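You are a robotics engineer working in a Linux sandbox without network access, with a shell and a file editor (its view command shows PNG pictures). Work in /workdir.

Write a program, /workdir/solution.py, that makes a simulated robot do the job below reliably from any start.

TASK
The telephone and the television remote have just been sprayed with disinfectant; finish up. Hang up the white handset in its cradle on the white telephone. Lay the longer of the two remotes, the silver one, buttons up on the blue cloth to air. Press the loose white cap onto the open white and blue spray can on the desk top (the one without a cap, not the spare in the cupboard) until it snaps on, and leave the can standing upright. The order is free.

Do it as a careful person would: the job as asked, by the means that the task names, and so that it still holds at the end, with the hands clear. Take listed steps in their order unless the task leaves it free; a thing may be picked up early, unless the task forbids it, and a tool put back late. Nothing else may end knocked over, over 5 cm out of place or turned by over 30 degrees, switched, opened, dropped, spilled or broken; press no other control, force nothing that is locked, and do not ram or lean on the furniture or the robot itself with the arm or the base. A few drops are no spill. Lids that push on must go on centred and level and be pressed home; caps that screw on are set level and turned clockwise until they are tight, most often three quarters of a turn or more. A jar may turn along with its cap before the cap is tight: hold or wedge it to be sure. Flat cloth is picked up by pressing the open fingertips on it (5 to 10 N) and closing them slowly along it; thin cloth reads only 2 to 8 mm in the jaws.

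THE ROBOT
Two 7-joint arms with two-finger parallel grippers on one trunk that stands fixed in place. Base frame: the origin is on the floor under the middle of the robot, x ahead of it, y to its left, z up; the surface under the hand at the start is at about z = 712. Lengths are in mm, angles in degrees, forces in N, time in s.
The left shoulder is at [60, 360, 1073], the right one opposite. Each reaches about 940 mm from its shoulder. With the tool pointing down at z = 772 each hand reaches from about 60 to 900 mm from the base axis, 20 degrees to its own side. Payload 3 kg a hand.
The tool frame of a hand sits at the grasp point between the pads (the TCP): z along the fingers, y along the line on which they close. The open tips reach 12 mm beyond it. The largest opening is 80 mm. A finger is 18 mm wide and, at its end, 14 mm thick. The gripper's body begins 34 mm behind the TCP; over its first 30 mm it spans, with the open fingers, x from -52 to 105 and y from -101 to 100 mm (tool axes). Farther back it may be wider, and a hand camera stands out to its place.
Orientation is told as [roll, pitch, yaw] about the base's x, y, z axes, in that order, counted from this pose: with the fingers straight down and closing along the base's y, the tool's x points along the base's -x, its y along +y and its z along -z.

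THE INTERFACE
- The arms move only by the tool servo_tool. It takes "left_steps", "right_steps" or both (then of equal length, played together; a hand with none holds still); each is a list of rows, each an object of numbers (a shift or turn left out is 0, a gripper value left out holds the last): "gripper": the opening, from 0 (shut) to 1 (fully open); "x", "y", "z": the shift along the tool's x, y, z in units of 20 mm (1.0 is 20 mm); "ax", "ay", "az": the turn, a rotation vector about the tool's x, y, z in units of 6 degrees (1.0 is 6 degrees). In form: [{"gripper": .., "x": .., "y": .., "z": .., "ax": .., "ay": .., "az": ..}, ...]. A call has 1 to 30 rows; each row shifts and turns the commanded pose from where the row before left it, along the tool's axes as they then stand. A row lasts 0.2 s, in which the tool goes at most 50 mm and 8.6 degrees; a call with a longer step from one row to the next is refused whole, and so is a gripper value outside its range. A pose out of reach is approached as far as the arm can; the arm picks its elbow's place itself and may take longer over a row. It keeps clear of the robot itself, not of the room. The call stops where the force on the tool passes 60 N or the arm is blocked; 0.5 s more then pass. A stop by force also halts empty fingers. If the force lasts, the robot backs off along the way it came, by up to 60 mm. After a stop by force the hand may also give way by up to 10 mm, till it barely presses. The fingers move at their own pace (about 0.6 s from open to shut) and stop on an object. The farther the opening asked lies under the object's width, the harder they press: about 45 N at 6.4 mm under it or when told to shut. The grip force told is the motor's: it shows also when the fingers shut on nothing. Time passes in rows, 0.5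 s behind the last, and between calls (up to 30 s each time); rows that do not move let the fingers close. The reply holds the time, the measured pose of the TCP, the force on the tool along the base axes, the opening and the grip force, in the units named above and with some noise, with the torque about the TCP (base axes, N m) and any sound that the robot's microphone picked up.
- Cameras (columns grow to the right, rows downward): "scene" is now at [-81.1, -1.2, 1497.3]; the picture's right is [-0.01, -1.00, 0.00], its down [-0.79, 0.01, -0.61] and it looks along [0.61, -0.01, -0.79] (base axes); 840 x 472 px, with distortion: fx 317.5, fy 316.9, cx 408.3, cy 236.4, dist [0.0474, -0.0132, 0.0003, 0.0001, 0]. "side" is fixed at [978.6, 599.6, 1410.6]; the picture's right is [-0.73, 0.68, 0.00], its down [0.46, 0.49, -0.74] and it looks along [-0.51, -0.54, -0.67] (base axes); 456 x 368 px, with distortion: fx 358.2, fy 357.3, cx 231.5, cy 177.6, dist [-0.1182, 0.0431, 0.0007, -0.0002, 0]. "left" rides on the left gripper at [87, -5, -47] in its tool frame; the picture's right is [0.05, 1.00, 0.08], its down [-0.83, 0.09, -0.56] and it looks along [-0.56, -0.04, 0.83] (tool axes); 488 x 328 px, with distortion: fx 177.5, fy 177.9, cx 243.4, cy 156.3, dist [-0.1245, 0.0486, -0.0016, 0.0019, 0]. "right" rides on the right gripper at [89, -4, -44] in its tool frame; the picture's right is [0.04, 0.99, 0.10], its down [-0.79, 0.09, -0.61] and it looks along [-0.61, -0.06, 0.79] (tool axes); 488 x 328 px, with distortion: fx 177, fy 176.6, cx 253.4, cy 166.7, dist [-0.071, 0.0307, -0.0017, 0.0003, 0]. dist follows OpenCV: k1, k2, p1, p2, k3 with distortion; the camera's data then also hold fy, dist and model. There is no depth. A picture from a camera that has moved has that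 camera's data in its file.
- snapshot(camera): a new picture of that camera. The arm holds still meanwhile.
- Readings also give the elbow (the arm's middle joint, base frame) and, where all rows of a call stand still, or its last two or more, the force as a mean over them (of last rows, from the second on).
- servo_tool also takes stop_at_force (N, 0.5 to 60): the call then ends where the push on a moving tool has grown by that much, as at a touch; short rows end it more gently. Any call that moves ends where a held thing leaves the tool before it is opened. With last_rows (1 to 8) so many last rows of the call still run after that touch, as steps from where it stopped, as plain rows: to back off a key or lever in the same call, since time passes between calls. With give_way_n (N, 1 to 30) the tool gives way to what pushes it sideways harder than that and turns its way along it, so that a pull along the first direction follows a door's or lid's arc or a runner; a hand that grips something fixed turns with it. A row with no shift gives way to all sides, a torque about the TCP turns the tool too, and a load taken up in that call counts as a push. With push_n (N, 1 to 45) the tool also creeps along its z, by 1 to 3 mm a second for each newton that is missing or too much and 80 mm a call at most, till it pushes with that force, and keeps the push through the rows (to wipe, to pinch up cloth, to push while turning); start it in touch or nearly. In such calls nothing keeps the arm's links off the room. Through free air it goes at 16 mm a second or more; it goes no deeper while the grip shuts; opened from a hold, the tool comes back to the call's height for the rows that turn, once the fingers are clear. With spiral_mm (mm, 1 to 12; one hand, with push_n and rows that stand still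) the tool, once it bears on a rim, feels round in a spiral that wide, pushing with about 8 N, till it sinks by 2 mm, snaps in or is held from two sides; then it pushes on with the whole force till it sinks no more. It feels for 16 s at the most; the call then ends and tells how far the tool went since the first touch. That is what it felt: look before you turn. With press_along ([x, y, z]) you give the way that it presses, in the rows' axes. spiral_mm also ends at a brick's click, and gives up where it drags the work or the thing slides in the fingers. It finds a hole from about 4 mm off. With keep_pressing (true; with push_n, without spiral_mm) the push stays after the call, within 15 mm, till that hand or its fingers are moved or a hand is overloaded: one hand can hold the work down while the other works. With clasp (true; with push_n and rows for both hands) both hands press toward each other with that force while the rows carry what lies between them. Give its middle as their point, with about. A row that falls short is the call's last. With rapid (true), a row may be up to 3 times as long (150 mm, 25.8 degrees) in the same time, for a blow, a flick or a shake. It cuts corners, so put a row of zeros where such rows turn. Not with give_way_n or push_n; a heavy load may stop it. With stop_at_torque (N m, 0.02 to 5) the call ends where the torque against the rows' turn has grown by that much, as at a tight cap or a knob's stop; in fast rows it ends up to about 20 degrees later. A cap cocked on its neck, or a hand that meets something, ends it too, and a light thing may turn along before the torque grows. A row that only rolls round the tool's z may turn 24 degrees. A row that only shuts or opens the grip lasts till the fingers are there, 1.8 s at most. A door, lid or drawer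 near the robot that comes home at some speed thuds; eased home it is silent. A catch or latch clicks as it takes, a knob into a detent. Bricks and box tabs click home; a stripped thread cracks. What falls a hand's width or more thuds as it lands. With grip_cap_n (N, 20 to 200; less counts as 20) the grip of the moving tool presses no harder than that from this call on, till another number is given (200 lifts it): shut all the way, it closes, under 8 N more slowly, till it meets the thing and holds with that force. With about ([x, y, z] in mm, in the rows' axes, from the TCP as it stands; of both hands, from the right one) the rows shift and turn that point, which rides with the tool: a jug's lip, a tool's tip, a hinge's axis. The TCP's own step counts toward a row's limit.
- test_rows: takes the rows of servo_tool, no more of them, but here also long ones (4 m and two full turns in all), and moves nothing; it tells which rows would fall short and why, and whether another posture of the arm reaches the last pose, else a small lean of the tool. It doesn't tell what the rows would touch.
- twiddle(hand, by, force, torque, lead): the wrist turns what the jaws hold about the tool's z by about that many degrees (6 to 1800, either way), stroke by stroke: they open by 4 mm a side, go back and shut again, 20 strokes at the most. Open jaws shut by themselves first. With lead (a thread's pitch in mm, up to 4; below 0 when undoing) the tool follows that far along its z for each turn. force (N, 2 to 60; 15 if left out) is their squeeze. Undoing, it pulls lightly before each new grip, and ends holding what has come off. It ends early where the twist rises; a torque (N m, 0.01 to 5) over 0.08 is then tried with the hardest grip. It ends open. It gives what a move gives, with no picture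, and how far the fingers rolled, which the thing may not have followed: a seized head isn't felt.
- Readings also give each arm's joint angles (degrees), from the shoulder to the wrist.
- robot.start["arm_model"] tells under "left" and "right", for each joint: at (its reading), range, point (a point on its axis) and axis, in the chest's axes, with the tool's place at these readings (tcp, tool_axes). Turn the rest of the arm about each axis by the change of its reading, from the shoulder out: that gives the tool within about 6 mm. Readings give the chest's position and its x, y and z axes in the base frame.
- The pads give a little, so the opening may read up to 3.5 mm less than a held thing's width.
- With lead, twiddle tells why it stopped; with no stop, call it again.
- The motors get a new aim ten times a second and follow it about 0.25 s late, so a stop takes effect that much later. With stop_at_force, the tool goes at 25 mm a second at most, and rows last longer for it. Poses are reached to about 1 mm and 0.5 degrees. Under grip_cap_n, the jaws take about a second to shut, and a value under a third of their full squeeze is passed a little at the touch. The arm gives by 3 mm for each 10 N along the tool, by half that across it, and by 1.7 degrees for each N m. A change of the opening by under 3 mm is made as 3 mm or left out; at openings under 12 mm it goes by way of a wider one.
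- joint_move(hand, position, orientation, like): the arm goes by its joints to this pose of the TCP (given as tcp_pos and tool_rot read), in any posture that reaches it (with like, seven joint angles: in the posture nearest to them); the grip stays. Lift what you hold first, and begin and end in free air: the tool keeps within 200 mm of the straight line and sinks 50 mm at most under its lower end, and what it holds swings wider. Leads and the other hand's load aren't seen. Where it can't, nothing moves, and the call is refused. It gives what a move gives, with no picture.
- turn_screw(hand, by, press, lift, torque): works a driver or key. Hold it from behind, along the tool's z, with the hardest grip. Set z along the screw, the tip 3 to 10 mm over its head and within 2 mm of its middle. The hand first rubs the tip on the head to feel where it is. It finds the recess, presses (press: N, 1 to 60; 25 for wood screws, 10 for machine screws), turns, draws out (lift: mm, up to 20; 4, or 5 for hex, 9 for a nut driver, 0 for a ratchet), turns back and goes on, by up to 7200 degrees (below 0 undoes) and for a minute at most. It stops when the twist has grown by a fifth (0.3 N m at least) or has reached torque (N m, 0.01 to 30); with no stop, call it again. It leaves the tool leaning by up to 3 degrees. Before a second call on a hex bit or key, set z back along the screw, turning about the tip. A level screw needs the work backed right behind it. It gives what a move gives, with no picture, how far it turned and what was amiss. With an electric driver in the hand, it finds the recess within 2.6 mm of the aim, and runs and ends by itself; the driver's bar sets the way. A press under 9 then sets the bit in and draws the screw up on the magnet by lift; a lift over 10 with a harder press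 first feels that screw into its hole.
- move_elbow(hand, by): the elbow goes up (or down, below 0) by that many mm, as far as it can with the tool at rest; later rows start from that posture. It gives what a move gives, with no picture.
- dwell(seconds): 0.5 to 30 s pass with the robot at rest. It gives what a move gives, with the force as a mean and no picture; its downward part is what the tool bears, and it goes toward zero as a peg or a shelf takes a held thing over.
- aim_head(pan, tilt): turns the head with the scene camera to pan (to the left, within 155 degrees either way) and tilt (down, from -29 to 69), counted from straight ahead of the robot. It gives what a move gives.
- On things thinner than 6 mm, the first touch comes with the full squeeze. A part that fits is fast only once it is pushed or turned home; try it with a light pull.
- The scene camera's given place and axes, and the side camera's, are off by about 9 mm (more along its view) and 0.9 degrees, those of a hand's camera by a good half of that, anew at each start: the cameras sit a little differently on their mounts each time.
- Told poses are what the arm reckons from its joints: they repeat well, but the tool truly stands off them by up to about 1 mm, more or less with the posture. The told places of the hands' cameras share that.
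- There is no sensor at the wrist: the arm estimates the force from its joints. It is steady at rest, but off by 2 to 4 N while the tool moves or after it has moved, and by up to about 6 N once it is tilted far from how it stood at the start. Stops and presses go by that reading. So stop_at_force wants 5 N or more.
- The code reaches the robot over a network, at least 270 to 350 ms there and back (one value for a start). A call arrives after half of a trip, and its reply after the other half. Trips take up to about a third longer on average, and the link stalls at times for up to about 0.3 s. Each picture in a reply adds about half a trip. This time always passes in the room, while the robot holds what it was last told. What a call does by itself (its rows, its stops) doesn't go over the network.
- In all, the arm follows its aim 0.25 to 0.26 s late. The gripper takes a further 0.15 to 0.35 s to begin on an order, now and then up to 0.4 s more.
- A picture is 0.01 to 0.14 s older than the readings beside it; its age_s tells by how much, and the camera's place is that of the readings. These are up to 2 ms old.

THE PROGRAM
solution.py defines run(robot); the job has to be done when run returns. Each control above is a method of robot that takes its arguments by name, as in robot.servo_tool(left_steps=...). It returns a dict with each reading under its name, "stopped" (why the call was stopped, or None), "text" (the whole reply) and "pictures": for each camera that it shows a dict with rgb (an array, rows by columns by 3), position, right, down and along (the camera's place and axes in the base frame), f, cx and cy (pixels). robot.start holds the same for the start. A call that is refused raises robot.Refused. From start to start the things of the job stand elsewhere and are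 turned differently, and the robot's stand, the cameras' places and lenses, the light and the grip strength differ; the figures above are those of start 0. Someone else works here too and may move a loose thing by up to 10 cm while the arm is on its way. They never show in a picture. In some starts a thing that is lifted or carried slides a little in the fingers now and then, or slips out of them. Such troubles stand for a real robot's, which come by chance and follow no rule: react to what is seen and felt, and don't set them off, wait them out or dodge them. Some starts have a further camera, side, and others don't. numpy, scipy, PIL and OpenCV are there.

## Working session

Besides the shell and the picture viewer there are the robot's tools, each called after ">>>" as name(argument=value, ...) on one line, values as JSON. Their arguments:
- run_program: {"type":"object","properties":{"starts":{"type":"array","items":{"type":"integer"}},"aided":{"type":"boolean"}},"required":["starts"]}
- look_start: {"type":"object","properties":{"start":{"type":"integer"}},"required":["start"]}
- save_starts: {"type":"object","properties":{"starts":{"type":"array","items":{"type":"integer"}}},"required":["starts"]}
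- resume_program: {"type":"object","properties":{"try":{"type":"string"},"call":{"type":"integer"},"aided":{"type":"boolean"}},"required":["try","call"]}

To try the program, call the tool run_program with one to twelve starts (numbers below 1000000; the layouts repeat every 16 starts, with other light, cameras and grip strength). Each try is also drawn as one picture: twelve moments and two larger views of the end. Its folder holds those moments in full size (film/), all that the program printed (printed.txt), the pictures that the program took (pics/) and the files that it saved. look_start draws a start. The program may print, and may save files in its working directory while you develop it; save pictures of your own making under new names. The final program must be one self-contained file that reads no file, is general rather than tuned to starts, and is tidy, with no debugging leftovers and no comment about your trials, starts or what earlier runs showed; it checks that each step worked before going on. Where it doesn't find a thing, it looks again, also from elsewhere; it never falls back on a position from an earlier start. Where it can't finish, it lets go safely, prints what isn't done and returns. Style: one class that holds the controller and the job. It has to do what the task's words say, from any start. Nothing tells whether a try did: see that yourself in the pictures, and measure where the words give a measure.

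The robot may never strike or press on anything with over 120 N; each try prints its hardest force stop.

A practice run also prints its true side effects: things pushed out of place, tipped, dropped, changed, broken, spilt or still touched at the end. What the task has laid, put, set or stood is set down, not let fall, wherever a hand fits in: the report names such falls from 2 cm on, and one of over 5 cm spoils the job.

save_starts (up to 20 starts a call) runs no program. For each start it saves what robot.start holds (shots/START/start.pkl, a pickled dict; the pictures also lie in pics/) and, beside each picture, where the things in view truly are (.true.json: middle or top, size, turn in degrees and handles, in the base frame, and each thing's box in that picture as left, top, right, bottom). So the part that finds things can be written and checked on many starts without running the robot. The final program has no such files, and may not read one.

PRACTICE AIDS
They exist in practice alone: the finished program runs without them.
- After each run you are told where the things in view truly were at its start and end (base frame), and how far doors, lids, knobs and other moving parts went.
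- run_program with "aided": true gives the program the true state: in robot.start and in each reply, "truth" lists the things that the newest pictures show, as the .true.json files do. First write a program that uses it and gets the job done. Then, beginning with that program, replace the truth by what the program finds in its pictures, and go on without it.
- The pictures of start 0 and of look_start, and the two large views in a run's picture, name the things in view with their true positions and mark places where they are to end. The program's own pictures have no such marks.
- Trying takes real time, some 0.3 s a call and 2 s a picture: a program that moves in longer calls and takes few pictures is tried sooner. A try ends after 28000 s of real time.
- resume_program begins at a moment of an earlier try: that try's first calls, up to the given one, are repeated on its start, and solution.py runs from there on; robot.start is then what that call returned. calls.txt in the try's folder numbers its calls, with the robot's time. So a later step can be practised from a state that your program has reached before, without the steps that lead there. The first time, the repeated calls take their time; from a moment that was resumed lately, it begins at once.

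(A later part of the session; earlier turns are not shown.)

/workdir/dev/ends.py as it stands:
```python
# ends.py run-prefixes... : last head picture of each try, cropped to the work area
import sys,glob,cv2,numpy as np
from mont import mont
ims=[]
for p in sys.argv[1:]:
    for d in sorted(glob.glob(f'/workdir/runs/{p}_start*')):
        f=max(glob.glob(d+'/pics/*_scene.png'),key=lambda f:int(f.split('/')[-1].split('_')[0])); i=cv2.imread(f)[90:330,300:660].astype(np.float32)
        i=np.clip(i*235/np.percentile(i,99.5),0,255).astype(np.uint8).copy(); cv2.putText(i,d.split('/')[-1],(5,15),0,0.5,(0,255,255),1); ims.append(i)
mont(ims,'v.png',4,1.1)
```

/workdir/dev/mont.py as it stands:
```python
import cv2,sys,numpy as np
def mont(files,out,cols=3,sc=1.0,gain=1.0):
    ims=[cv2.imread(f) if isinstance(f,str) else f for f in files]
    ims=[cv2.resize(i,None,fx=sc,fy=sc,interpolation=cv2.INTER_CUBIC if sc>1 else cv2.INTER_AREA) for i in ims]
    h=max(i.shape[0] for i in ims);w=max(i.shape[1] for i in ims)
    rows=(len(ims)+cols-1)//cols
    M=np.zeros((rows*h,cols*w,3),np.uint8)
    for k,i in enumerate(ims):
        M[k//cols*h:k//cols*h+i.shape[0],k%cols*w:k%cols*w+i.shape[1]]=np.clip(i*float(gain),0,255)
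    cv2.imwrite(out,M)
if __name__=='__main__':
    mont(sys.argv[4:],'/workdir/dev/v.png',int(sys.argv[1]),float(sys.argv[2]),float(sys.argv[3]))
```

View /workdir/dev/v.png

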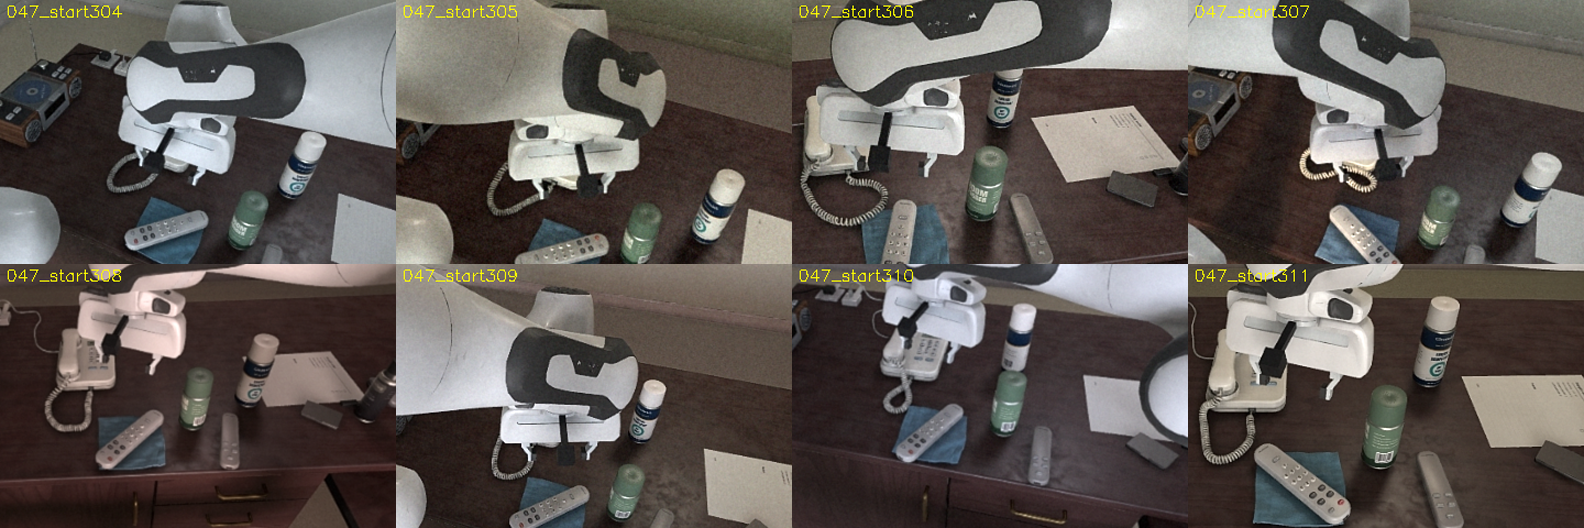

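>>> run_program(starts=[312,313,314,315,316,317,318,319])

```text
start 312: the program ran to its end; ended at 643 s after 301 calls; force stops 0; side effects: none; picture: runs/048_start312/film.png
truly, at the start (base frame, mm): telephone handset middle [840.0, -147.0, 826.0], turned 166.0 degrees; telephone cradle top [897.0, 290.0, 838.0], turned -91.0 degrees; television remote middle [548.0, -255.0, 814.0], turned -159.0 degrees; blue screen cloth middle [573.0, 124.0, 806.0], its own corners [[659.0, 208.0, 806.0], [494.0, 210.0, 805.0], [492.0, 46.0, 805.0], [655.0, 44.0, 805.0]], 100% lying open; disinfectant spray can middle [725.0, -180.0, 892.0], turned -172.0 degrees; disinfectant spray button middle [725.0, -180.0, 993.0], slid to -0.0 (shut 0.0, open 3.0); green fogger cap middle [651.0, -47.0, 944.0], turned -114.0 degrees; television remote channel down button middle [500.0, -260.0, 828.0], slid to -0.0 (shut 0.0, open 2.0); television remote channel up button middle [481.0, -267.0, 828.0], slid to -0.0 (shut 0.0, open 2.0); television remote number three button middle [523.0, -248.0, 828.0], slid to -0.0 (shut 0.0, open 2.0); television remote mute button middle [456.0, -275.0, 828.0], slid to -0.0 (shut 0.0, open 2.0); television remote number two button middle [528.0, -262.0, 828.0], slid to -0.0 (shut 0.0, open 2.0); television remote volume down button middle [508.0, -282.0, 828.0], slid to -0.0 (shut 0.0, open 2.0); television remote volume up button middle [489.0, -289.0, 828.0], slid to -0.0 (shut 0.0, open 2.0); television remote number one button middle [534.0, -276.0, 828.0], slid to -0.0 (shut 0.0, open 2.0); television remote power button middle [466.0, -299.0, 828.0], slid to -0.0 (shut 0.0, open 2.0)
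truly, at the end (base frame, mm): telephone handset middle [897.0, 291.0, 862.0], turned -91.0 degrees; telephone cradle top [897.0, 290.0, 838.0], turned -91.0 degrees; television remote middle [572.0, 124.0, 820.0], turned -135.0 degrees; blue screen cloth middle [573.0, 124.0, 805.0], its own corners [[659.0, 207.0, 805.0], [494.0, 209.0, 805.0], [492.0, 46.0, 805.0], [655.0, 44.0, 805.0]], 100% lying open; disinfectant spray can middle [725.0, -180.0, 892.0], turned -172.0 degrees; black cleaner cap middle [623.0, -534.0, 980.0], turned 174.0 degrees; black screen cleaner can middle [623.0, -534.0, 884.0], turned 174.0 degrees; keyboard tick key middle [363.0, -709.0, 730.0], slid to -0.0 (shut 0.0, open 4.0); keyboard tab key middle [343.0, -712.0, 729.0], slid to -0.0 (shut 0.0, open 4.0); keyboard esc key middle [390.0, -710.0, 732.0], slid to -0.0 (shut 0.0, open 4.0); keyboard caps key middle [322.0, -714.0, 727.0], slid to -0.0 (shut 0.0, open 4.0); keyboard one key middle [362.0, -729.0, 730.0], slid to -0.0 (shut 0.0, open 4.0); keyboard shift key middle [301.0, -718.0, 726.0], slid to -0.0 (shut 0.0, open 4.0); keyboard control key middle [282.0, -706.0, 724.0], slid to -0.0 (shut 0.0, open 4.0); keyboard q key middle [341.0, -738.0, 729.0], slid to -0.0 (shut 0.0, open 4.0); keyboard a key middle [320.0, -742.0, 727.0], slid to -0.0 (shut 0.0, open 4.0)
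truly, parts that move: disinfectant spray button slides from 0 (shut) to 3 (open) mm: -0 at the start, -0 to -0 on the way, -0 at the end; television remote channel down button slides from 0 (shut) to 2 (open) mm: -0 at the start, -0 to -0 on the way, -0 at the end; television remote channel up button slides from 0 (shut) to 2 (open) mm: -0 at the start, -0 to -0 on the way, -0 at the end; television remote number three button slides from 0 (shut) to 2 (open) mm: -0 at the start, -0 to -0 on the way, -0 at the end; television remote mute button slides from 0 (shut) to 2 (open) mm: -0 at the start, -0 to -0 on the way, -0 at the end; television remote number two button slides from 0 (shut) to 2 (open) mm: -0 at the start, -0 to -0 on the way, -0 at the end; television remote volume down button slides from 0 (shut) to 2 (open) mm: -0 at the start, -0 to -0 on the way, -0 at the end; television remote volume up button slides from 0 (shut) to 2 (open) mm: -0 at the start, -0 to -0 on the way, -0 at the end
All done.

start 313: the program ran to its end; ended at 533 s after 263 calls; force stops 0; side effects: none; picture: runs/048_start313/film.png
truly, at the start (base frame, mm): telephone handset middle [810.0, -53.0, 792.0], turned 134.0 degrees; telephone cradle top [868.0, 236.0, 805.0], turned -93.0 degrees; television remote middle [511.0, -287.0, 781.0], turned -1.0 degrees; blue screen cloth middle [553.0, 87.0, 773.0], its own corners [[638.0, 164.0, 773.0], [480.0, 171.0, 773.0], [473.0, 15.0, 773.0], [630.0, 8.0, 772.0]], 100% lying open; disinfectant spray can middle [920.0, -298.0, 856.0], turned 90.0 degrees; black cleaner cap middle [582.0, -544.0, 940.0], turned 172.0 degrees; green fogger cap middle [604.0, -83.0, 906.0], turned 166.0 degrees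; television remote channel down button middle [555.0, -299.0, 794.0], slid to -0.0 (shut 0.0, open 1.0); television remote channel up button middle [575.0, -299.0, 794.0], slid to -0.0 (shut 0.0, open 1.0); television remote volume down button middle [556.0, -276.0, 794.0], slid to -0.0 (shut 0.0, open 1.0); television remote volume up button middle [575.0, -276.0, 794.0], slid to -0.0 (shut 0.0, open 1.0); television remote number nine button middle [491.0, -301.0, 794.0], slid to -0.0 (shut 0.0, open 1.0); television remote number eight button middle [492.0, -287.0, 794.0], slid to -0.0 (shut 0.0, open 1.0); television remote number seven button middle [492.0, -272.0, 794.0], slid to -0.0 (shut 0.0, open 1.0); white spray cap middle [491.0, -58.0, 793.0], turned 177.0 degrees; green fogger can middle [604.0, -83.0, 837.0], turned 166.0 degrees
truly, at the end (base frame, mm): telephone handset middle [865.0, 237.0, 827.0], turned -93.0 degrees; telephone cradle top [868.0, 236.0, 805.0], turned -93.0 degrees; television remote middle [556.0, 86.0, 787.0], turned 43.0 degrees; blue screen cloth middle [553.0, 87.0, 773.0], its own corners [[638.0, 164.0, 772.0], [480.0, 171.0, 773.0], [473.0, 15.0, 772.0], [630.0, 8.0, 772.0]], 100% lying open; disinfectant spray can middle [920.0, -296.0, 856.0], turned 89.0 degrees; black cleaner cap middle [582.0, -544.0, 940.0], turned 172.0 degrees; black screen cleaner can middle [582.0, -544.0, 848.0], turned 172.0 degrees
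truly, parts that move: television remote channel down button slides from 0 (shut) to 1 (open) mm: -0 at the start, -0 to -0 on the way, -0 at the end; television remote channel up button slides from 0 (shut) to 1 (open) mm: -0 at the start, -0 to -0 on the way, -0 at the end; television remote volume down button slides from 0 (shut) to 1 (open) mm: -0 at the start, -0 to -0 on the way, -0 at the end; television remote volume up button slides from 0 (shut) to 1 (open) mm: -0 at the start, -0 to -0 on the way, -0 at the end; television remote number nine button slides from 0 (shut) to 1 (open) mm: -0 at the start, -0 to -0 on the way, -0 at the end; television remote number eight button slides from 0 (shut) to 1 (open) mm: -0 at the start, -0 to -0 on the way, -0 at the end; television remote number seven button slides from 0 (shut) to 1 (open) mm: -0 at the start, -0 to -0 on the way, -0 at the end; television remote last channel button slides from 0 (shut) to 1 (open) mm: -0 at the start, -0 to -0 on the way, -0 at the end
All done.

start 314: the program ran to its end; ended at 469 s after 224 calls; force stops 0; side effects: none; picture: runs/048_start314/film.png
truly, at the start (base frame, mm): telephone handset middle [659.0, 146.0, 748.0], turned -61.0 degrees; telephone cradle top [667.0, 357.0, 759.0], turned -88.0 degrees; television remote middle [368.0, -198.0, 738.0], turned 177.0 degrees; blue screen cloth middle [381.0, 192.0, 730.0], its own corners [[455.0, 272.0, 730.0], [306.0, 266.0, 729.0], [312.0, 118.0, 729.0], [459.0, 123.0, 729.0]], 100% lying open; disinfectant spray can middle [623.0, -30.0, 808.0], turned -158.0 degrees; disinfectant spray button middle [623.0, -30.0, 899.0], slid to -0.0 (shut 0.0, open 2.0); green fogger cap middle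 [438.0, 43.0, 855.0], turned -117.0 degrees; telephone flash key middle [620.0, 260.0, 761.0], slid to -0.0 (shut 0.0, open 2.0); telephone redial key middle [619.0, 291.0, 761.0], slid to -0.0 (shut 0.0, open 2.0); coiled handset cord middle [514.0, 216.0, 738.0]; telephone hash key middle [647.0, 256.0, 761.0], slid to -0.0 (shut 0.0, open 2.0); telephone number zero key middle [647.0, 276.0, 761.0], slid to -0.0 (shut 0.0, open 2.0); telephone star key middle [646.0, 296.0, 761.0], slid to -0.0 (shut 0.0, open 2.0); telephone number nine key middle [667.0, 257.0, 761.0], slid to -0.0 (shut 0.0, open 2.0); telephone number eight key middle [666.0, 277.0, 761.0], slid to -0.0 (shut 0.0, open 2.0); telephone number seven key middle [666.0, 297.0, 761.0], slid to -0.0 (shut 0.0, open 2.0)
truly, at the end (base frame, mm): telephone handset middle [667.0, 357.0, 781.0], turned -88.0 degrees; telephone cradle top [667.0, 357.0, 759.0], turned -88.0 degrees; television remote middle [381.0, 194.0, 742.0], turned 135.0 degrees; blue screen cloth middle [381.0, 192.0, 729.0], its own corners [[453.0, 271.0, 729.0], [305.0, 266.0, 729.0], [311.0, 118.0, 729.0], [459.0, 123.0, 729.0]], 100% lying open; disinfectant spray can middle [624.0, -31.0, 808.0], turned -158.0 degrees; black cleaner cap middle [456.0, -400.0, 887.0], turned 177.0 degrees; stereo power button middle [468.0, 728.0, 814.0], slid to -0.0 (shut 0.0, open 2.0); stereo source button middle [499.0, 729.0, 814.0], slid to -0.0 (shut 0.0, open 2.0); stereo tuning knob middle [482.0, 783.0, 824.0], turned to 0.0 degrees (shut 0.0, open 270.0); black screen cleaner can middle [456.0, -400.0, 801.0], turned 177.0 degrees; second binder clip lever middle [502.0, -613.0, 750.0], turned to -0.0 degrees (shut 0.0, open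 38.0); binder clip middle [501.0, -607.0, 739.0], turned 8.0 degrees
truly, parts that move: disinfectant spray button slides from 0 (shut) to 2 (open) mm: -0 at the start, -0 to -0 on the way, -0 at the end; telephone flash key slides from 0 (shut) to 2 (open) mm: -0 at the start, -0 to -0 on the way, -0 at the end; telephone redial key slides from 0 (shut) to 2 (open) mm: -0 at the start, -0 to -0 on the way, -0 at the end; telephone hash key slides from 0 (shut) to 2 (open) mm: -0 at the start, -0 to -0 on the way, -0 at the end; telephone number zero key slides from 0 (shut) to 2 (open) mm: -0 at the start, -0 to -0 on the way, -0 at the end; telephone star key slides from 0 (shut) to 2 (open) mm: -0 at the start, -0 to -0 on the way, -0 at the end; telephone number nine key slides from 0 (shut) to 2 (open) mm: -0 at the start, -0 to -0 on the way, -0 at the end; telephone number eight key slides from 0 (shut) to 2 (open) mm: -0 at the start, -0 to -0 on the way, -0 at the end
All done.

start 315: the program ran to its end; ended at 484 s after 223 calls; force stops 0; side effects: none; picture: runs/048_start315/film.png
truly, at the start (base frame, mm): telephone handset middle [756.0, -56.0, 740.0], turned 107.0 degrees; telephone cradle top [759.0, 191.0, 751.0], turned -96.0 degrees; television remote middle [353.0, -327.0, 730.0], turned 74.0 degrees; blue screen cloth middle [457.0, 66.0, 722.0], its own corners [[540.0, 135.0, 722.0], [392.0, 148.0, 721.0], [378.0, 2.0, 721.0], [525.0, -12.0, 721.0]], 100% lying open; disinfectant spray can middle [787.0, -194.0, 800.0], turned -42.0 degrees; black cleaner cap middle [454.0, -527.0, 878.0], turned 169.0 degrees; green fogger cap middle [514.0, -89.0, 846.0], turned -145.0 degrees; disinfectant spray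 button middle [787.0, -194.0, 890.0], slid to -0.0 (shut 0.0, open 2.0); telephone flash key middle [701.0, 102.0, 753.0], slid to -0.0 (shut 0.0, open 2.0); telephone redial key middle [704.0, 133.0, 753.0], slid to -0.0 (shut 0.0, open 2.0); telephone number zero key middle [729.0, 115.0, 753.0], slid to -0.0 (shut 0.0, open 2.0); telephone hash key middle [727.0, 95.0, 753.0], slid to -0.0 (shut 0.0, open 2.0); black screen cleaner can middle [454.0, -527.0, 792.0], turned 169.0 degrees; telephone number nine key middle [747.0, 93.0, 753.0], slid to -0.0 (shut 0.0, open 2.0); coiled handset cord middle [751.0, 93.0, 751.0]; telephone number six key middle [766.0, 91.0, 753.0], slid to -0.0 (shut 0.0, open 2.0)
truly, at the end (base frame, mm): telephone handset middle [759.0, 193.0, 773.0], turned -96.0 degrees; telephone cradle top [759.0, 191.0, 751.0], turned -96.0 degrees; television remote middle [454.0, 66.0, 734.0], turned 42.0 degrees; blue screen cloth middle [457.0, 66.0, 722.0], its own corners [[540.0, 135.0, 721.0], [392.0, 148.0, 722.0], [378.0, 2.0, 721.0], [525.0, -12.0, 721.0]], 100% lying open; disinfectant spray can middle [789.0, -193.0, 800.0], turned -42.0 degrees; black cleaner cap middle [454.0, -527.0, 878.0], turned 169.0 degrees; black screen cleaner can middle [454.0, -527.0, 792.0], turned 169.0 degrees; stereo power button middle [611.0, 582.0, 805.0], slid to -0.0 (shut 0.0, open 2.0)
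truly, parts that move: disinfectant spray button slides from 0 (shut) to 2 (open) mm: -0 at the start, -0 to -0 on the way, -0 at the end; telephone flash key slides from 0 (shut) to 2 (open) mm: -0 at the start, -0 to -0 on the way, -0 at the end; telephone redial key slides from 0 (shut) to 2 (open) mm: -0 at the start, -0 to -0 on the way, -0 at the end; telephone number zero key slides from 0 (shut) to 2 (open) mm: -0 at the start, -0 to -0 on the way, -0 at the end; telephone hash key slides from 0 (shut) to 2 (open) mm: -0 at the start, -0 to -0 on the way, -0 at the end; telephone number nine key slides from 0 (shut) to 2 (open) mm: -0 at the start, -0 to -0 on the way, -0 at the end; telephone number six key slides from 0 (shut) to 2 (open) mm: -0 at the start, -0 to -0 on the way, -0 at the end; card case lid turns from 0 (shut) to 115 (open) degrees: -0 at the start, -0 to -0 on the way, -0 at the end
All done.

start 316: the program ran to its end; ended at 596 s after 287 calls; force stops 0; side effects: none; picture: runs/048_start316/film.png
truly, at the start (base frame, mm): telephone handset middle [840.0, 87.0, 799.0], turned 129.0 degrees; telephone cradle top [944.0, 336.0, 812.0], turned -95.0 degrees; television remote middle [555.0, -198.0, 788.0], turned 180.0 degrees; blue screen cloth middle [619.0, 196.0, 780.0], its own corners [[708.0, 271.0, 780.0], [548.0, 284.0, 779.0], [536.0, 125.0, 779.0], [694.0, 113.0, 779.0]], 100% lying open; disinfectant spray can middle [892.0, -122.0, 864.0], turned 79.0 degrees; green fogger cap middle [669.0, 25.0, 915.0], turned -147.0 degrees; black cleaner cap middle [626.0, -445.0, 949.0], turned 170.0 degrees; white spray cap middle [564.0, 46.0, 800.0], turned 137.0 degrees; television remote number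 two button middle [535.0, -198.0, 801.0], slid to -0.0 (shut 0.0, open 1.0); television remote number three button middle [536.0, -183.0, 801.0], slid to -0.0 (shut 0.0, open 1.0); television remote number one button middle [535.0, -212.0, 801.0], slid to -0.0 (shut 0.0, open 1.0); television remote channel down button middle [510.0, -186.0, 801.0], slid to -0.0 (shut 0.0, open 1.0); television remote volume down button middle [510.0, -209.0, 801.0], slid to -0.0 (shut 0.0, open 1.0); television remote number four button middle [555.0, -212.0, 801.0], slid to -0.0 (shut 0.0, open 1.0); television remote channel up button middle [491.0, -186.0, 801.0], slid to -0.0 (shut 0.0, open 1.0); television remote volume up button middle [490.0, -209.0, 801.0], slid to -0.0 (shut 0.0, open 1.0)
truly, at the end (base frame, mm): telephone handset middle [942.0, 336.0, 835.0], turned -95.0 degrees; telephone cradle top [944.0, 336.0, 812.0], turned -95.0 degrees; television remote middle [620.0, 194.0, 794.0], turned 132.0 degrees; blue screen cloth middle [619.0, 196.0, 780.0], its own corners [[704.0, 273.0, 780.0], [547.0, 282.0, 779.0], [536.0, 126.0, 780.0], [695.0, 114.0, 779.0]], 99% lying open; disinfectant spray can middle [892.0, -122.0, 864.0], turned 79.0 degrees; black cleaner cap middle [626.0, -445.0, 949.0], turned 170.0 degrees; keyboard tick key middle [363.0, -597.0, 707.0], slid to -0.0 (shut 0.0, open 4.0); keyboard one key middle [361.0, -617.0, 707.0], slid to -0.0 (shut 0.0, open 4.0); keyboard tab key middle [343.0, -599.0, 705.0], slid to -0.0 (shut 0.0, open 4.0); keyboard esc key middle [389.0, -600.0, 708.0], slid to -0.0 (shut 0.0, open 4.0); keyboard q key middle [340.0, -624.0, 705.0], slid to -0.0 (shut 0.0, open 4.0); keyboard two key middle [358.0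, -636.0, 707.0], slid to -0.0 (shut 0.0, open 4.0); keyboard caps key middle [323.0, -599.0, 704.0], slid to -0.0 (shut 0.0, open 4.0); keyboard f one key middle [384.0, -640.0, 708.0], slid to -0.0 (shut 0.0, open 4.0); keyboard w key middle [337.0, -644.0, 705.0], slid to -0.0 (shut 0.0, open 4.0); keyboard a key middle [319.0, -626.0, 704.0], slid to -0.0 (shut 0.0, open 4.0)
truly, parts that move: television remote number two button slides from 0 (shut) to 1 (open) mm: -0 at the start, -0 to -0 on the way, -0 at the end; television remote number three button slides from 0 (shut) to 1 (open) mm: -0 at the start, -0 to -0 on the way, -0 at the end; television remote number one button slides from 0 (shut) to 1 (open) mm: -0 at the start, -0 to -0 on the way, -0 at the end; television remote channel down button slides from 0 (shut) to 1 (open) mm: -0 at the start, -0 to -0 on the way, -0 at the end; television remote volume down button slides from 0 (shut) to 1 (open) mm: -0 at the start, -0 to -0 on the way, -0 at the end; television remote number four button slides from 0 (shut) to 1 (open) mm: -0 at the start, -0 to -0 on the way, -0 at the end; television remote channel up button slides from 0 (shut) to 1 (open) mm: -0 at the start, -0 to -0 on the way, -0 at the end; television remote volume up button slides from 0 (shut) to 1 (open) mm: -0 at the start, -0 to -0 on the way, -0 at the end
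All done.

start 317: the program ran to its end; ended at 435 s after 219 calls; force stops 0; side effects: none; picture: runs/048_start317/film.png
truly, at the start (base frame, mm): telephone handset middle [814.0, -15.0, 819.0], turned -80.0 degrees; telephone cradle top [789.0, 170.0, 831.0], turned -87.0 degrees; television remote middle [485.0, -400.0, 808.0], turned -168.0 degrees; blue screen cloth middle [484.0, -13.0, 799.0], its own corners [[562.0, 75.0, 800.0], [401.0, 65.0, 799.0], [410.0, -94.0, 799.0], [569.0, -85.0, 799.0]], 100% lying open; disinfectant spray can middle [823.0, -185.0, 884.0], turned -123.0 degrees; green fogger cap middle [555.0, -166.0, 935.0], turned -108.0 degrees; disinfectant spray button middle [823.0, -185.0, 982.0], slid to -0.0 (shut 0.0, open 3.0); telephone redial key middle [739.0, 99.0, 833.0], slid to -0.0 (shut 0.0, open 2.0); telephone flash key middle [740.0, 65.0, 833.0], slid to -0.0 (shut 0.0, open 2.0); coiled handset cord middle [614.0, 63.0, 809.0]; telephone star key middle [768.0, 105.0, 833.0], slid to -0.0 (shut 0.0, open 2.0); telephone number zero key middle [769.0, 83.0, 833.0], slid to -0.0 (shut 0.0, open 2.0); green fogger can middle [555.0, -166.0, 864.0], turned -108.0 degrees; telephone hash key middle [770.0, 62.0, 833.0], slid to -0.0 (shut 0.0, open 2.0); telephone number seven key middle [789.0, 106.0, 833.0], slid to -0.0 (shut 0.0, open 2.0); telephone number eight key middle [790.0, 84.0, 833.0], slid to -0.0 (shut 0.0, open 2.0)
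truly, at the end (base frame, mm): telephone handset middle [789.0, 171.0, 854.0], turned -87.0 degrees; telephone cradle top [789.0, 170.0, 831.0], turned -87.0 degrees; television remote middle [485.0, -15.0, 813.0], turned -150.0 degrees; blue screen cloth middle [484.0, -13.0, 799.0], its own corners [[562.0, 70.0, 799.0], [403.0, 65.0, 799.0], [410.0, -94.0, 799.0], [569.0, -85.0, 799.0]], 100% lying open; disinfectant spray can middle [823.0, -185.0, 884.0], turned -123.0 degrees; black cleaner cap middle [576.0, -650.0, 969.0], turned 178.0 degrees; stereo power button middle [567.0, 567.0, 890.0], slid to -0.0 (shut 0.0, open 2.0); stereo tuning knob middle [581.0, 627.0, 901.0], turned to 0.0 degrees (shut 0.0, open 270.0); black screen cleaner can middle [576.0, -650.0, 876.0], turned 178.0 degrees; stereo source button middle [601.0, 568.0, 890.0], slid to -0.0 (shut 0.0, open 2.0); card case lid middle [574.0, -532.0, 806.0], turned to -0.0 degrees (shut 0.0, open 115.0); metal card case middle [575.0, -532.0, 800.0], turned -125.0 degrees
truly, parts that move: disinfectant spray button slides from 0 (shut) to 3 (open) mm: -0 at the start, -0 to -0 on the way, -0 at the end; telephone redial key slides from 0 (shut) to 2 (open) mm: -0 at the start, -0 to -0 on the way, -0 at the end; telephone flash key slides from 0 (shut) to 2 (open) mm: -0 at the start, -0 to -0 on the way, -0 at the end; telephone star key slides from 0 (shut) to 2 (open) mm: -0 at the start, -0 to -0 on the way, -0 at the end; telephone number zero key slides from 0 (shut) to 2 (open) mm: -0 at the start, -0 to -0 on the way, -0 at the end; telephone hash key slides from 0 (shut) to 2 (open) mm: -0 at the start, -0 to -0 on the way, -0 at the end; telephone number seven key slides from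 0 (shut) to 2 (open) mm: -0 at the start, -0 to -0 on the way, -0 at the end; telephone number eight key slides from 0 (shut) to 2 (open) mm: -0 at the start, -0 to -0 on the way, -0 at the end
All done.

start 318: the program ran to its end; ended at 582 s after 283 calls; force stops 0; side effects: none; picture: runs/048_start318/film.png
truly, at the start (base frame, mm): telephone handset middle [774.0, 58.0, 819.0], turned 0.0 degrees; telephone cradle top [906.0, 370.0, 832.0], turned -89.0 degrees; television remote middle [579.0, -312.0, 808.0], turned 83.0 degrees; blue screen cloth middle [597.0, 194.0, 800.0], its own corners [[677.0, 280.0, 800.0], [516.0, 274.0, 799.0], [521.0, 114.0, 799.0], [681.0, 120.0, 799.0]], 100% lying open; disinfectant spray can middle [900.0, 7.0, 884.0], turned -96.0 degrees; black cleaner cap middle [674.0, -446.0, 970.0], turned 176.0 degrees; green fogger cap middle [664.0, 31.0, 935.0], turned -112.0 degrees; television remote volume up button middle [575.0, -246.0, 821.0], slid to -0.0 (shut 0.0, open 1.0); television remote volume down button middle [572.0, -265.0, 821.0], slid to -0.0 (shut 0.0, open 1.0); television remote channel up button middle [598.0, -248.0, 821.0], slid to -0.0 (shut 0.0, open 1.0); television remote channel down button middle [595.0, -268.0, 821.0], slid to -0.0 (shut 0.0, open 1.0); white spray cap middle [555.0, 50.0, 820.0], turned 174.0 degrees; stereo remote back button middle [575.0, -71.0, 818.0], slid to -0.0 (shut 0.0, open 1.0); stereo remote play button middle [559.0, -58.0, 818.0], slid to -0.0 (shut 0.0, open 1.0); television remote last channel button middle [571.0, -374.0, 821.0], slid to -0.0 (shut 0.0, open 1.0); stereo remote middle [598.0, -76.0, 807.0], turned 141.0 degrees
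truly, at the end (base frame, mm): telephone handset middle [904.0, 370.0, 855.0], turned -88.0 degrees; telephone cradle top [906.0, 370.0, 832.0], turned -89.0 degrees; television remote middle [592.0, 201.0, 814.0], turned 159.0 degrees; blue screen cloth middle [593.0, 202.0, 800.0], its own corners [[657.0, 299.0, 799.0], [503.0, 273.0, 799.0], [527.0, 111.0, 799.0], [687.0, 139.0, 799.0]], 100% lying open; disinfectant spray can middle [900.0, 7.0, 884.0], turned -96.0 degrees; black cleaner cap middle [674.0, -446.0, 970.0], turned 176.0 degrees; keyboard control key middle [348.0, -628.0, 721.0], slid to -0.0 (shut 0.0, open 4.0); keyboard shift key middle [368.0, -638.0, 722.0], slid to -0.0 (shut 0.0, open 4.0); keyboard caps key middle [388.0, -633.0, 723.0], slid to -0.0 (shut 0.0, open 4.0); keyboard fn key middle [348.0, -652.0, 721.0], slid to -0.0 (shut 0.0, open 4.0); keyboard tab key middle [408.0, -631.0, 725.0], slid to -0.0 (shut 0.0, open 4.0); keyboard a key middle [388.0, -661.0, 723.0], slid to -0.0 (shut 0.0, open 4.0); keyboard z key middle [368.0, -670.0, 722.0], slid to -0.0 (shut 0.0, open 4.0); keyboard tick key middle [428.0, -627.0, 726.0], slid to -0.0 (shut 0.0, open 4.0); keyboard q key middle [408.0, -656.0, 725.0], slid to -0.0 (shut 0.0, open 4.0); keyboard alt key middle [348.0, -677.0, 721.0], slid to -0.0 (shut 0.0, open 4.0)
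truly, parts that move: television remote volume up button slides from 0 (shut) to 1 (open) mm: -0 at the start, -0 to -0 on the way, -0 at the end; television remote volume down button slides from 0 (shut) to 1 (open) mm: -0 at the start, -0 to -0 on the way, -0 at the end; television remote channel up button slides from 0 (shut) to 1 (open) mm: -0 at the start, -0 to -0 on the way, -0 at the end; television remote channel down button slides from 0 (shut) to 1 (open) mm: -0 at the start, -0 to -0 on the way, -0 at the end; stereo remote back button slides from 0 (shut) to 1 (open) mm: -0 at the start, -0 to -0 on the way, -0 at the end; stereo remote play button slides from 0 (shut) to 1 (open) mm: -0 at the start, -0 to -0 on the way, -0 at the end; television remote last channel button slides from 0 (shut) to 1 (open) mm: -0 at the start, -0 to -0 on the way, -0 at the end; keyboard control key slides from 0 (shut) to 4 (open) mm: -0 at the start, -0 to -0 on the way, -0 at the end
All done.

start 319: the program ran to its end; ended at 449 s after 220 calls; force stops 0; side effects: none; picture: runs/048_start319/film.png
truly, at the start (base frame, mm): telephone handset middle [590.0, -100.0, 710.0], turned 0.0 degrees; telephone cradle top [687.0, 234.0, 721.0], turned -92.0 degrees; television remote middle [360.0, -238.0, 700.0], turned -173.0 degrees; blue screen cloth middle [403.0, 96.0, 693.0], its own corners [[480.0, 167.0, 693.0], [336.0, 172.0, 692.0], [332.0, 30.0, 692.0], [473.0, 25.0, 692.0]], 100% lying open; disinfectant spray can middle [691.0, -72.0, 768.0], turned 81.0 degrees; black cleaner cap middle [434.0, -474.0, 843.0], turned 173.0 degrees; green fogger cap middle [457.0, -60.0, 813.0], turned 179.0 degrees; telephone redial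 key middle [637.0, 174.0, 722.0], slid to -0.0 (shut 0.0, open 2.0); telephone flash key middle [636.0, 144.0, 722.0], slid to -0.0 (shut 0.0, open 2.0); telephone star key middle [663.0, 177.0, 722.0], slid to -0.0 (shut 0.0, open 2.0); telephone number zero key middle [663.0, 158.0, 722.0], slid to -0.0 (shut 0.0, open 2.0); telephone hash key middle [662.0, 139.0, 722.0], slid to -0.0 (shut 0.0, open 2.0); telephone number seven key middle [682.0, 177.0, 722.0], slid to -0.0 (shut 0.0, open 2.0); telephone number eight key middle [681.0, 157.0, 722.0], slid to -0.0 (shut 0.0, open 2.0); telephone number nine key middle [680.0, 138.0, 722.0], slid to -0.0 (shut 0.0, open 2.0); telephone number four key middle [701.0, 176.0, 722.0], slid to -0.0 (shut 0.0, open 2.0)
truly, at the end (base frame, mm): telephone handset middle [687.0, 235.0, 742.0], turned -92.0 degrees; telephone cradle top [687.0, 234.0, 721.0], turned -92.0 degrees; television remote middle [398.0, 98.0, 705.0], turned 135.0 degrees; blue screen cloth middle [402.0, 97.0, 693.0], its own corners [[456.0, 172.0, 692.0], [336.0, 171.0, 692.0], [332.0, 30.0, 692.0], [475.0, 30.0, 692.0]], 96% lying open; disinfectant spray can middle [693.0, -73.0, 768.0], turned 81.0 degrees; black cleaner cap middle [434.0, -474.0, 843.0], turned 173.0 degrees; stereo power button middle [523.0, 601.0, 773.0], slid to -0.0 (shut 0.0, open 2.0); black screen cleaner can middle [434.0, -474.0, 761.0], turned 173.0 degrees; stereo tuning knob middle [540.0, 654.0, 783.0], turned to 0.0 degrees (shut 0.0, open 270.0); stereo source button middle [553.0, 600.0, 773.0], slid to -0.0 (shut 0.0, open 2.0)
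truly, parts that move: telephone redial key slides from 0 (shut) to 2 (open) mm: -0 at the start, -0 to -0 on the way, -0 at the end; telephone flash key slides from 0 (shut) to 2 (open) mm: -0 at the start, -0 to -0 on the way, -0 at the end; telephone star key slides from 0 (shut) to 2 (open) mm: -0 at the start, -0 to -0 on the way, -0 at the end; telephone number zero key slides from 0 (shut) to 2 (open) mm: -0 at the start, -0 to -0 on the way, -0 at the end; telephone hash key slides from 0 (shut) to 2 (open) mm: -0 at the start, -0 to -0 on the way, -0 at the end; telephone number seven key slides from 0 (shut) to 2 (open) mm: -0 at the start, -0 to -0 on the way, -0 at the end; telephone number eight key slides from 0 (shut) to 2 (open) mm: -0 at the start, -0 to -0 on the way, -0 at the end; telephone number nine key slides from 0 (shut) to 2 (open) mm: -0 at the start, -0 to -0 on the way, -0 at the end
All done.
```

```bash
cd /workdir/dev; python ends.py 048; cmp ../solution.py ../runs/048_start319/solution.py && echo identical; python -m pyflakes ../solution.py 2>&1 | head; grep -n "open(\|truth\|pickle\|print(" ../solution.py; grep -n "#" ../solution.py | grep -v -- "-----"
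```

```text
identical
python3.13: No module named pyflakes
450:def footprint(kind, scale, yaw, step):
467:    return np.array([cv2.filter2D(light, -1, footprint(kind, scale, yaw, spacing_of(desk))) for yaw in yaws])
893:        print("Not done: " + "; ".join(STEPS[kind] for kind in undone) if undone else "All done.")
904:                print(f"Trouble: {trouble}")
1010:                print(f"Trouble while withdrawing: {trouble}")
102:# A shape is a list of convex parts. Its origin is under its middle, its x along its length.
103:# The sizes are nominal: the scale of the workplace is measured.
596:# Where things may be held. The roll turns the tool round the thing's length, the pitches lean it about its closing
597:# line, and the setbacks draw it back. The risk counts only if the thing is lifted.
868:SURVEY = [(-80, 260, 0, 10), (90, 220, -90, 25), (70, 20, -175, 35), (-120, 20, -60, 0)]  # x, y, yaw, pitch
1356:        if not self.things["can"]:  # It stands tall, so no hand may go down among the things till its place is known.
```

View /workdir/dev/v.png

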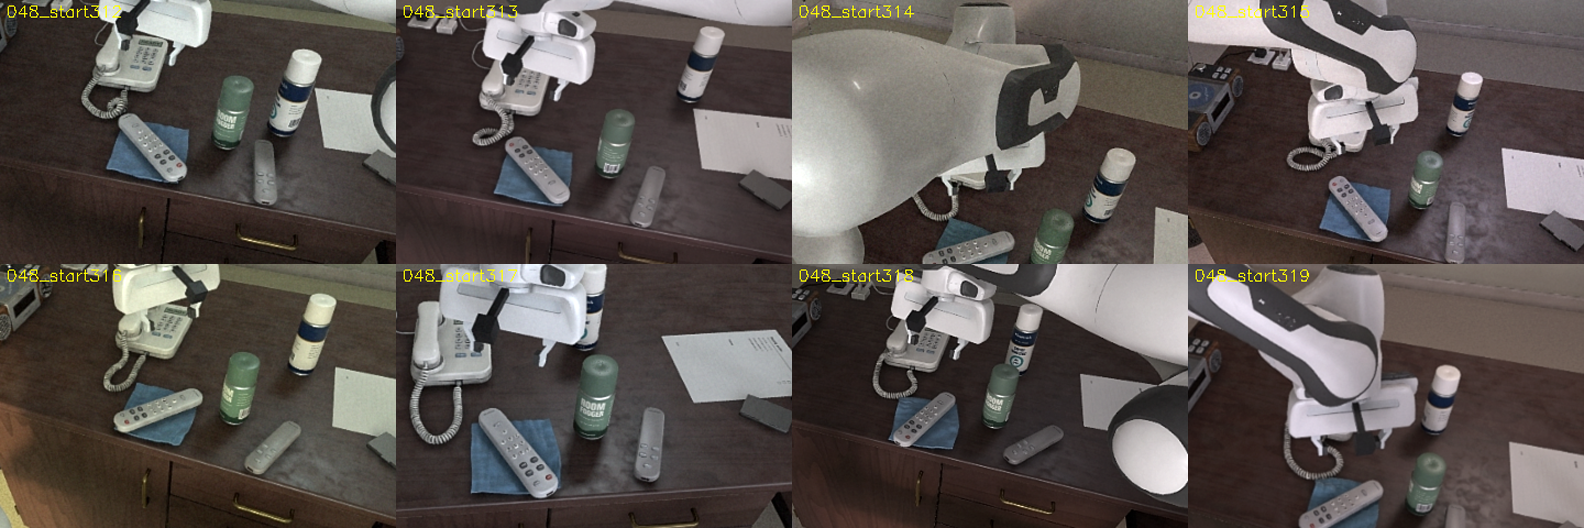

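View /workdir/runs/048_start319/film.png

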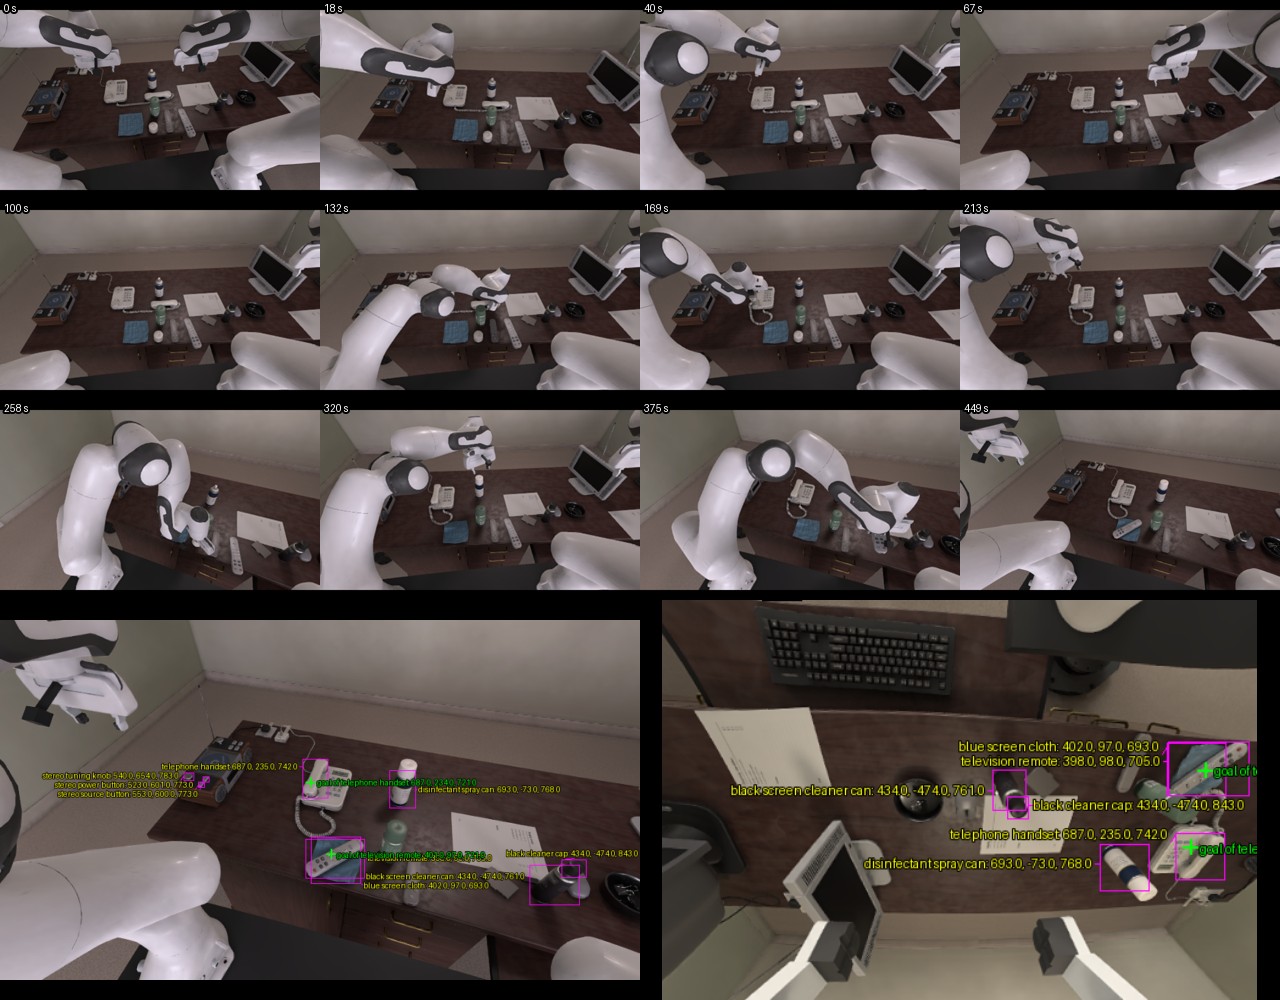

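View /workdir/runs/048_start317/film.png

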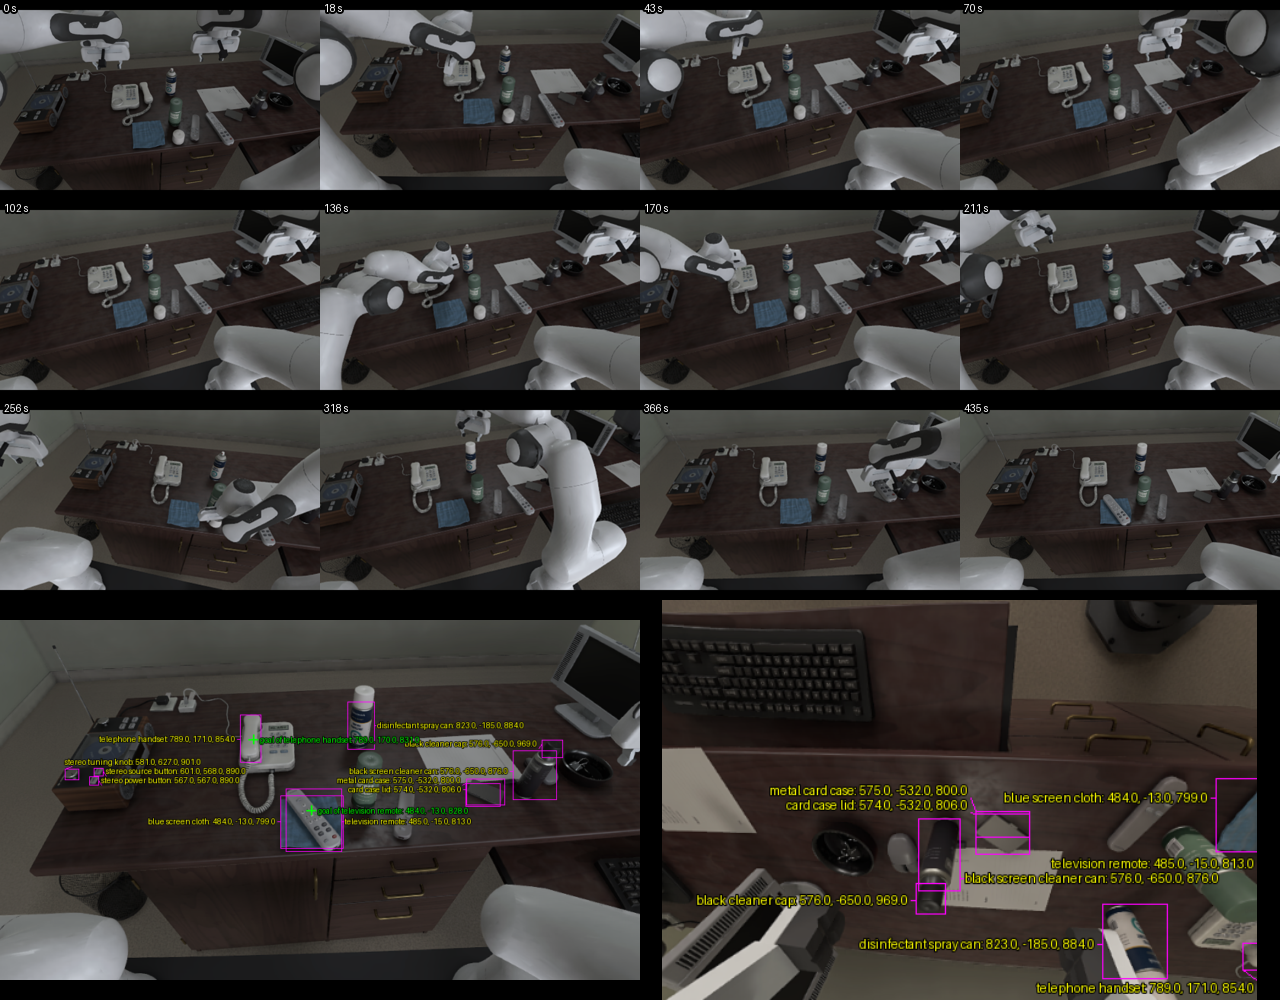

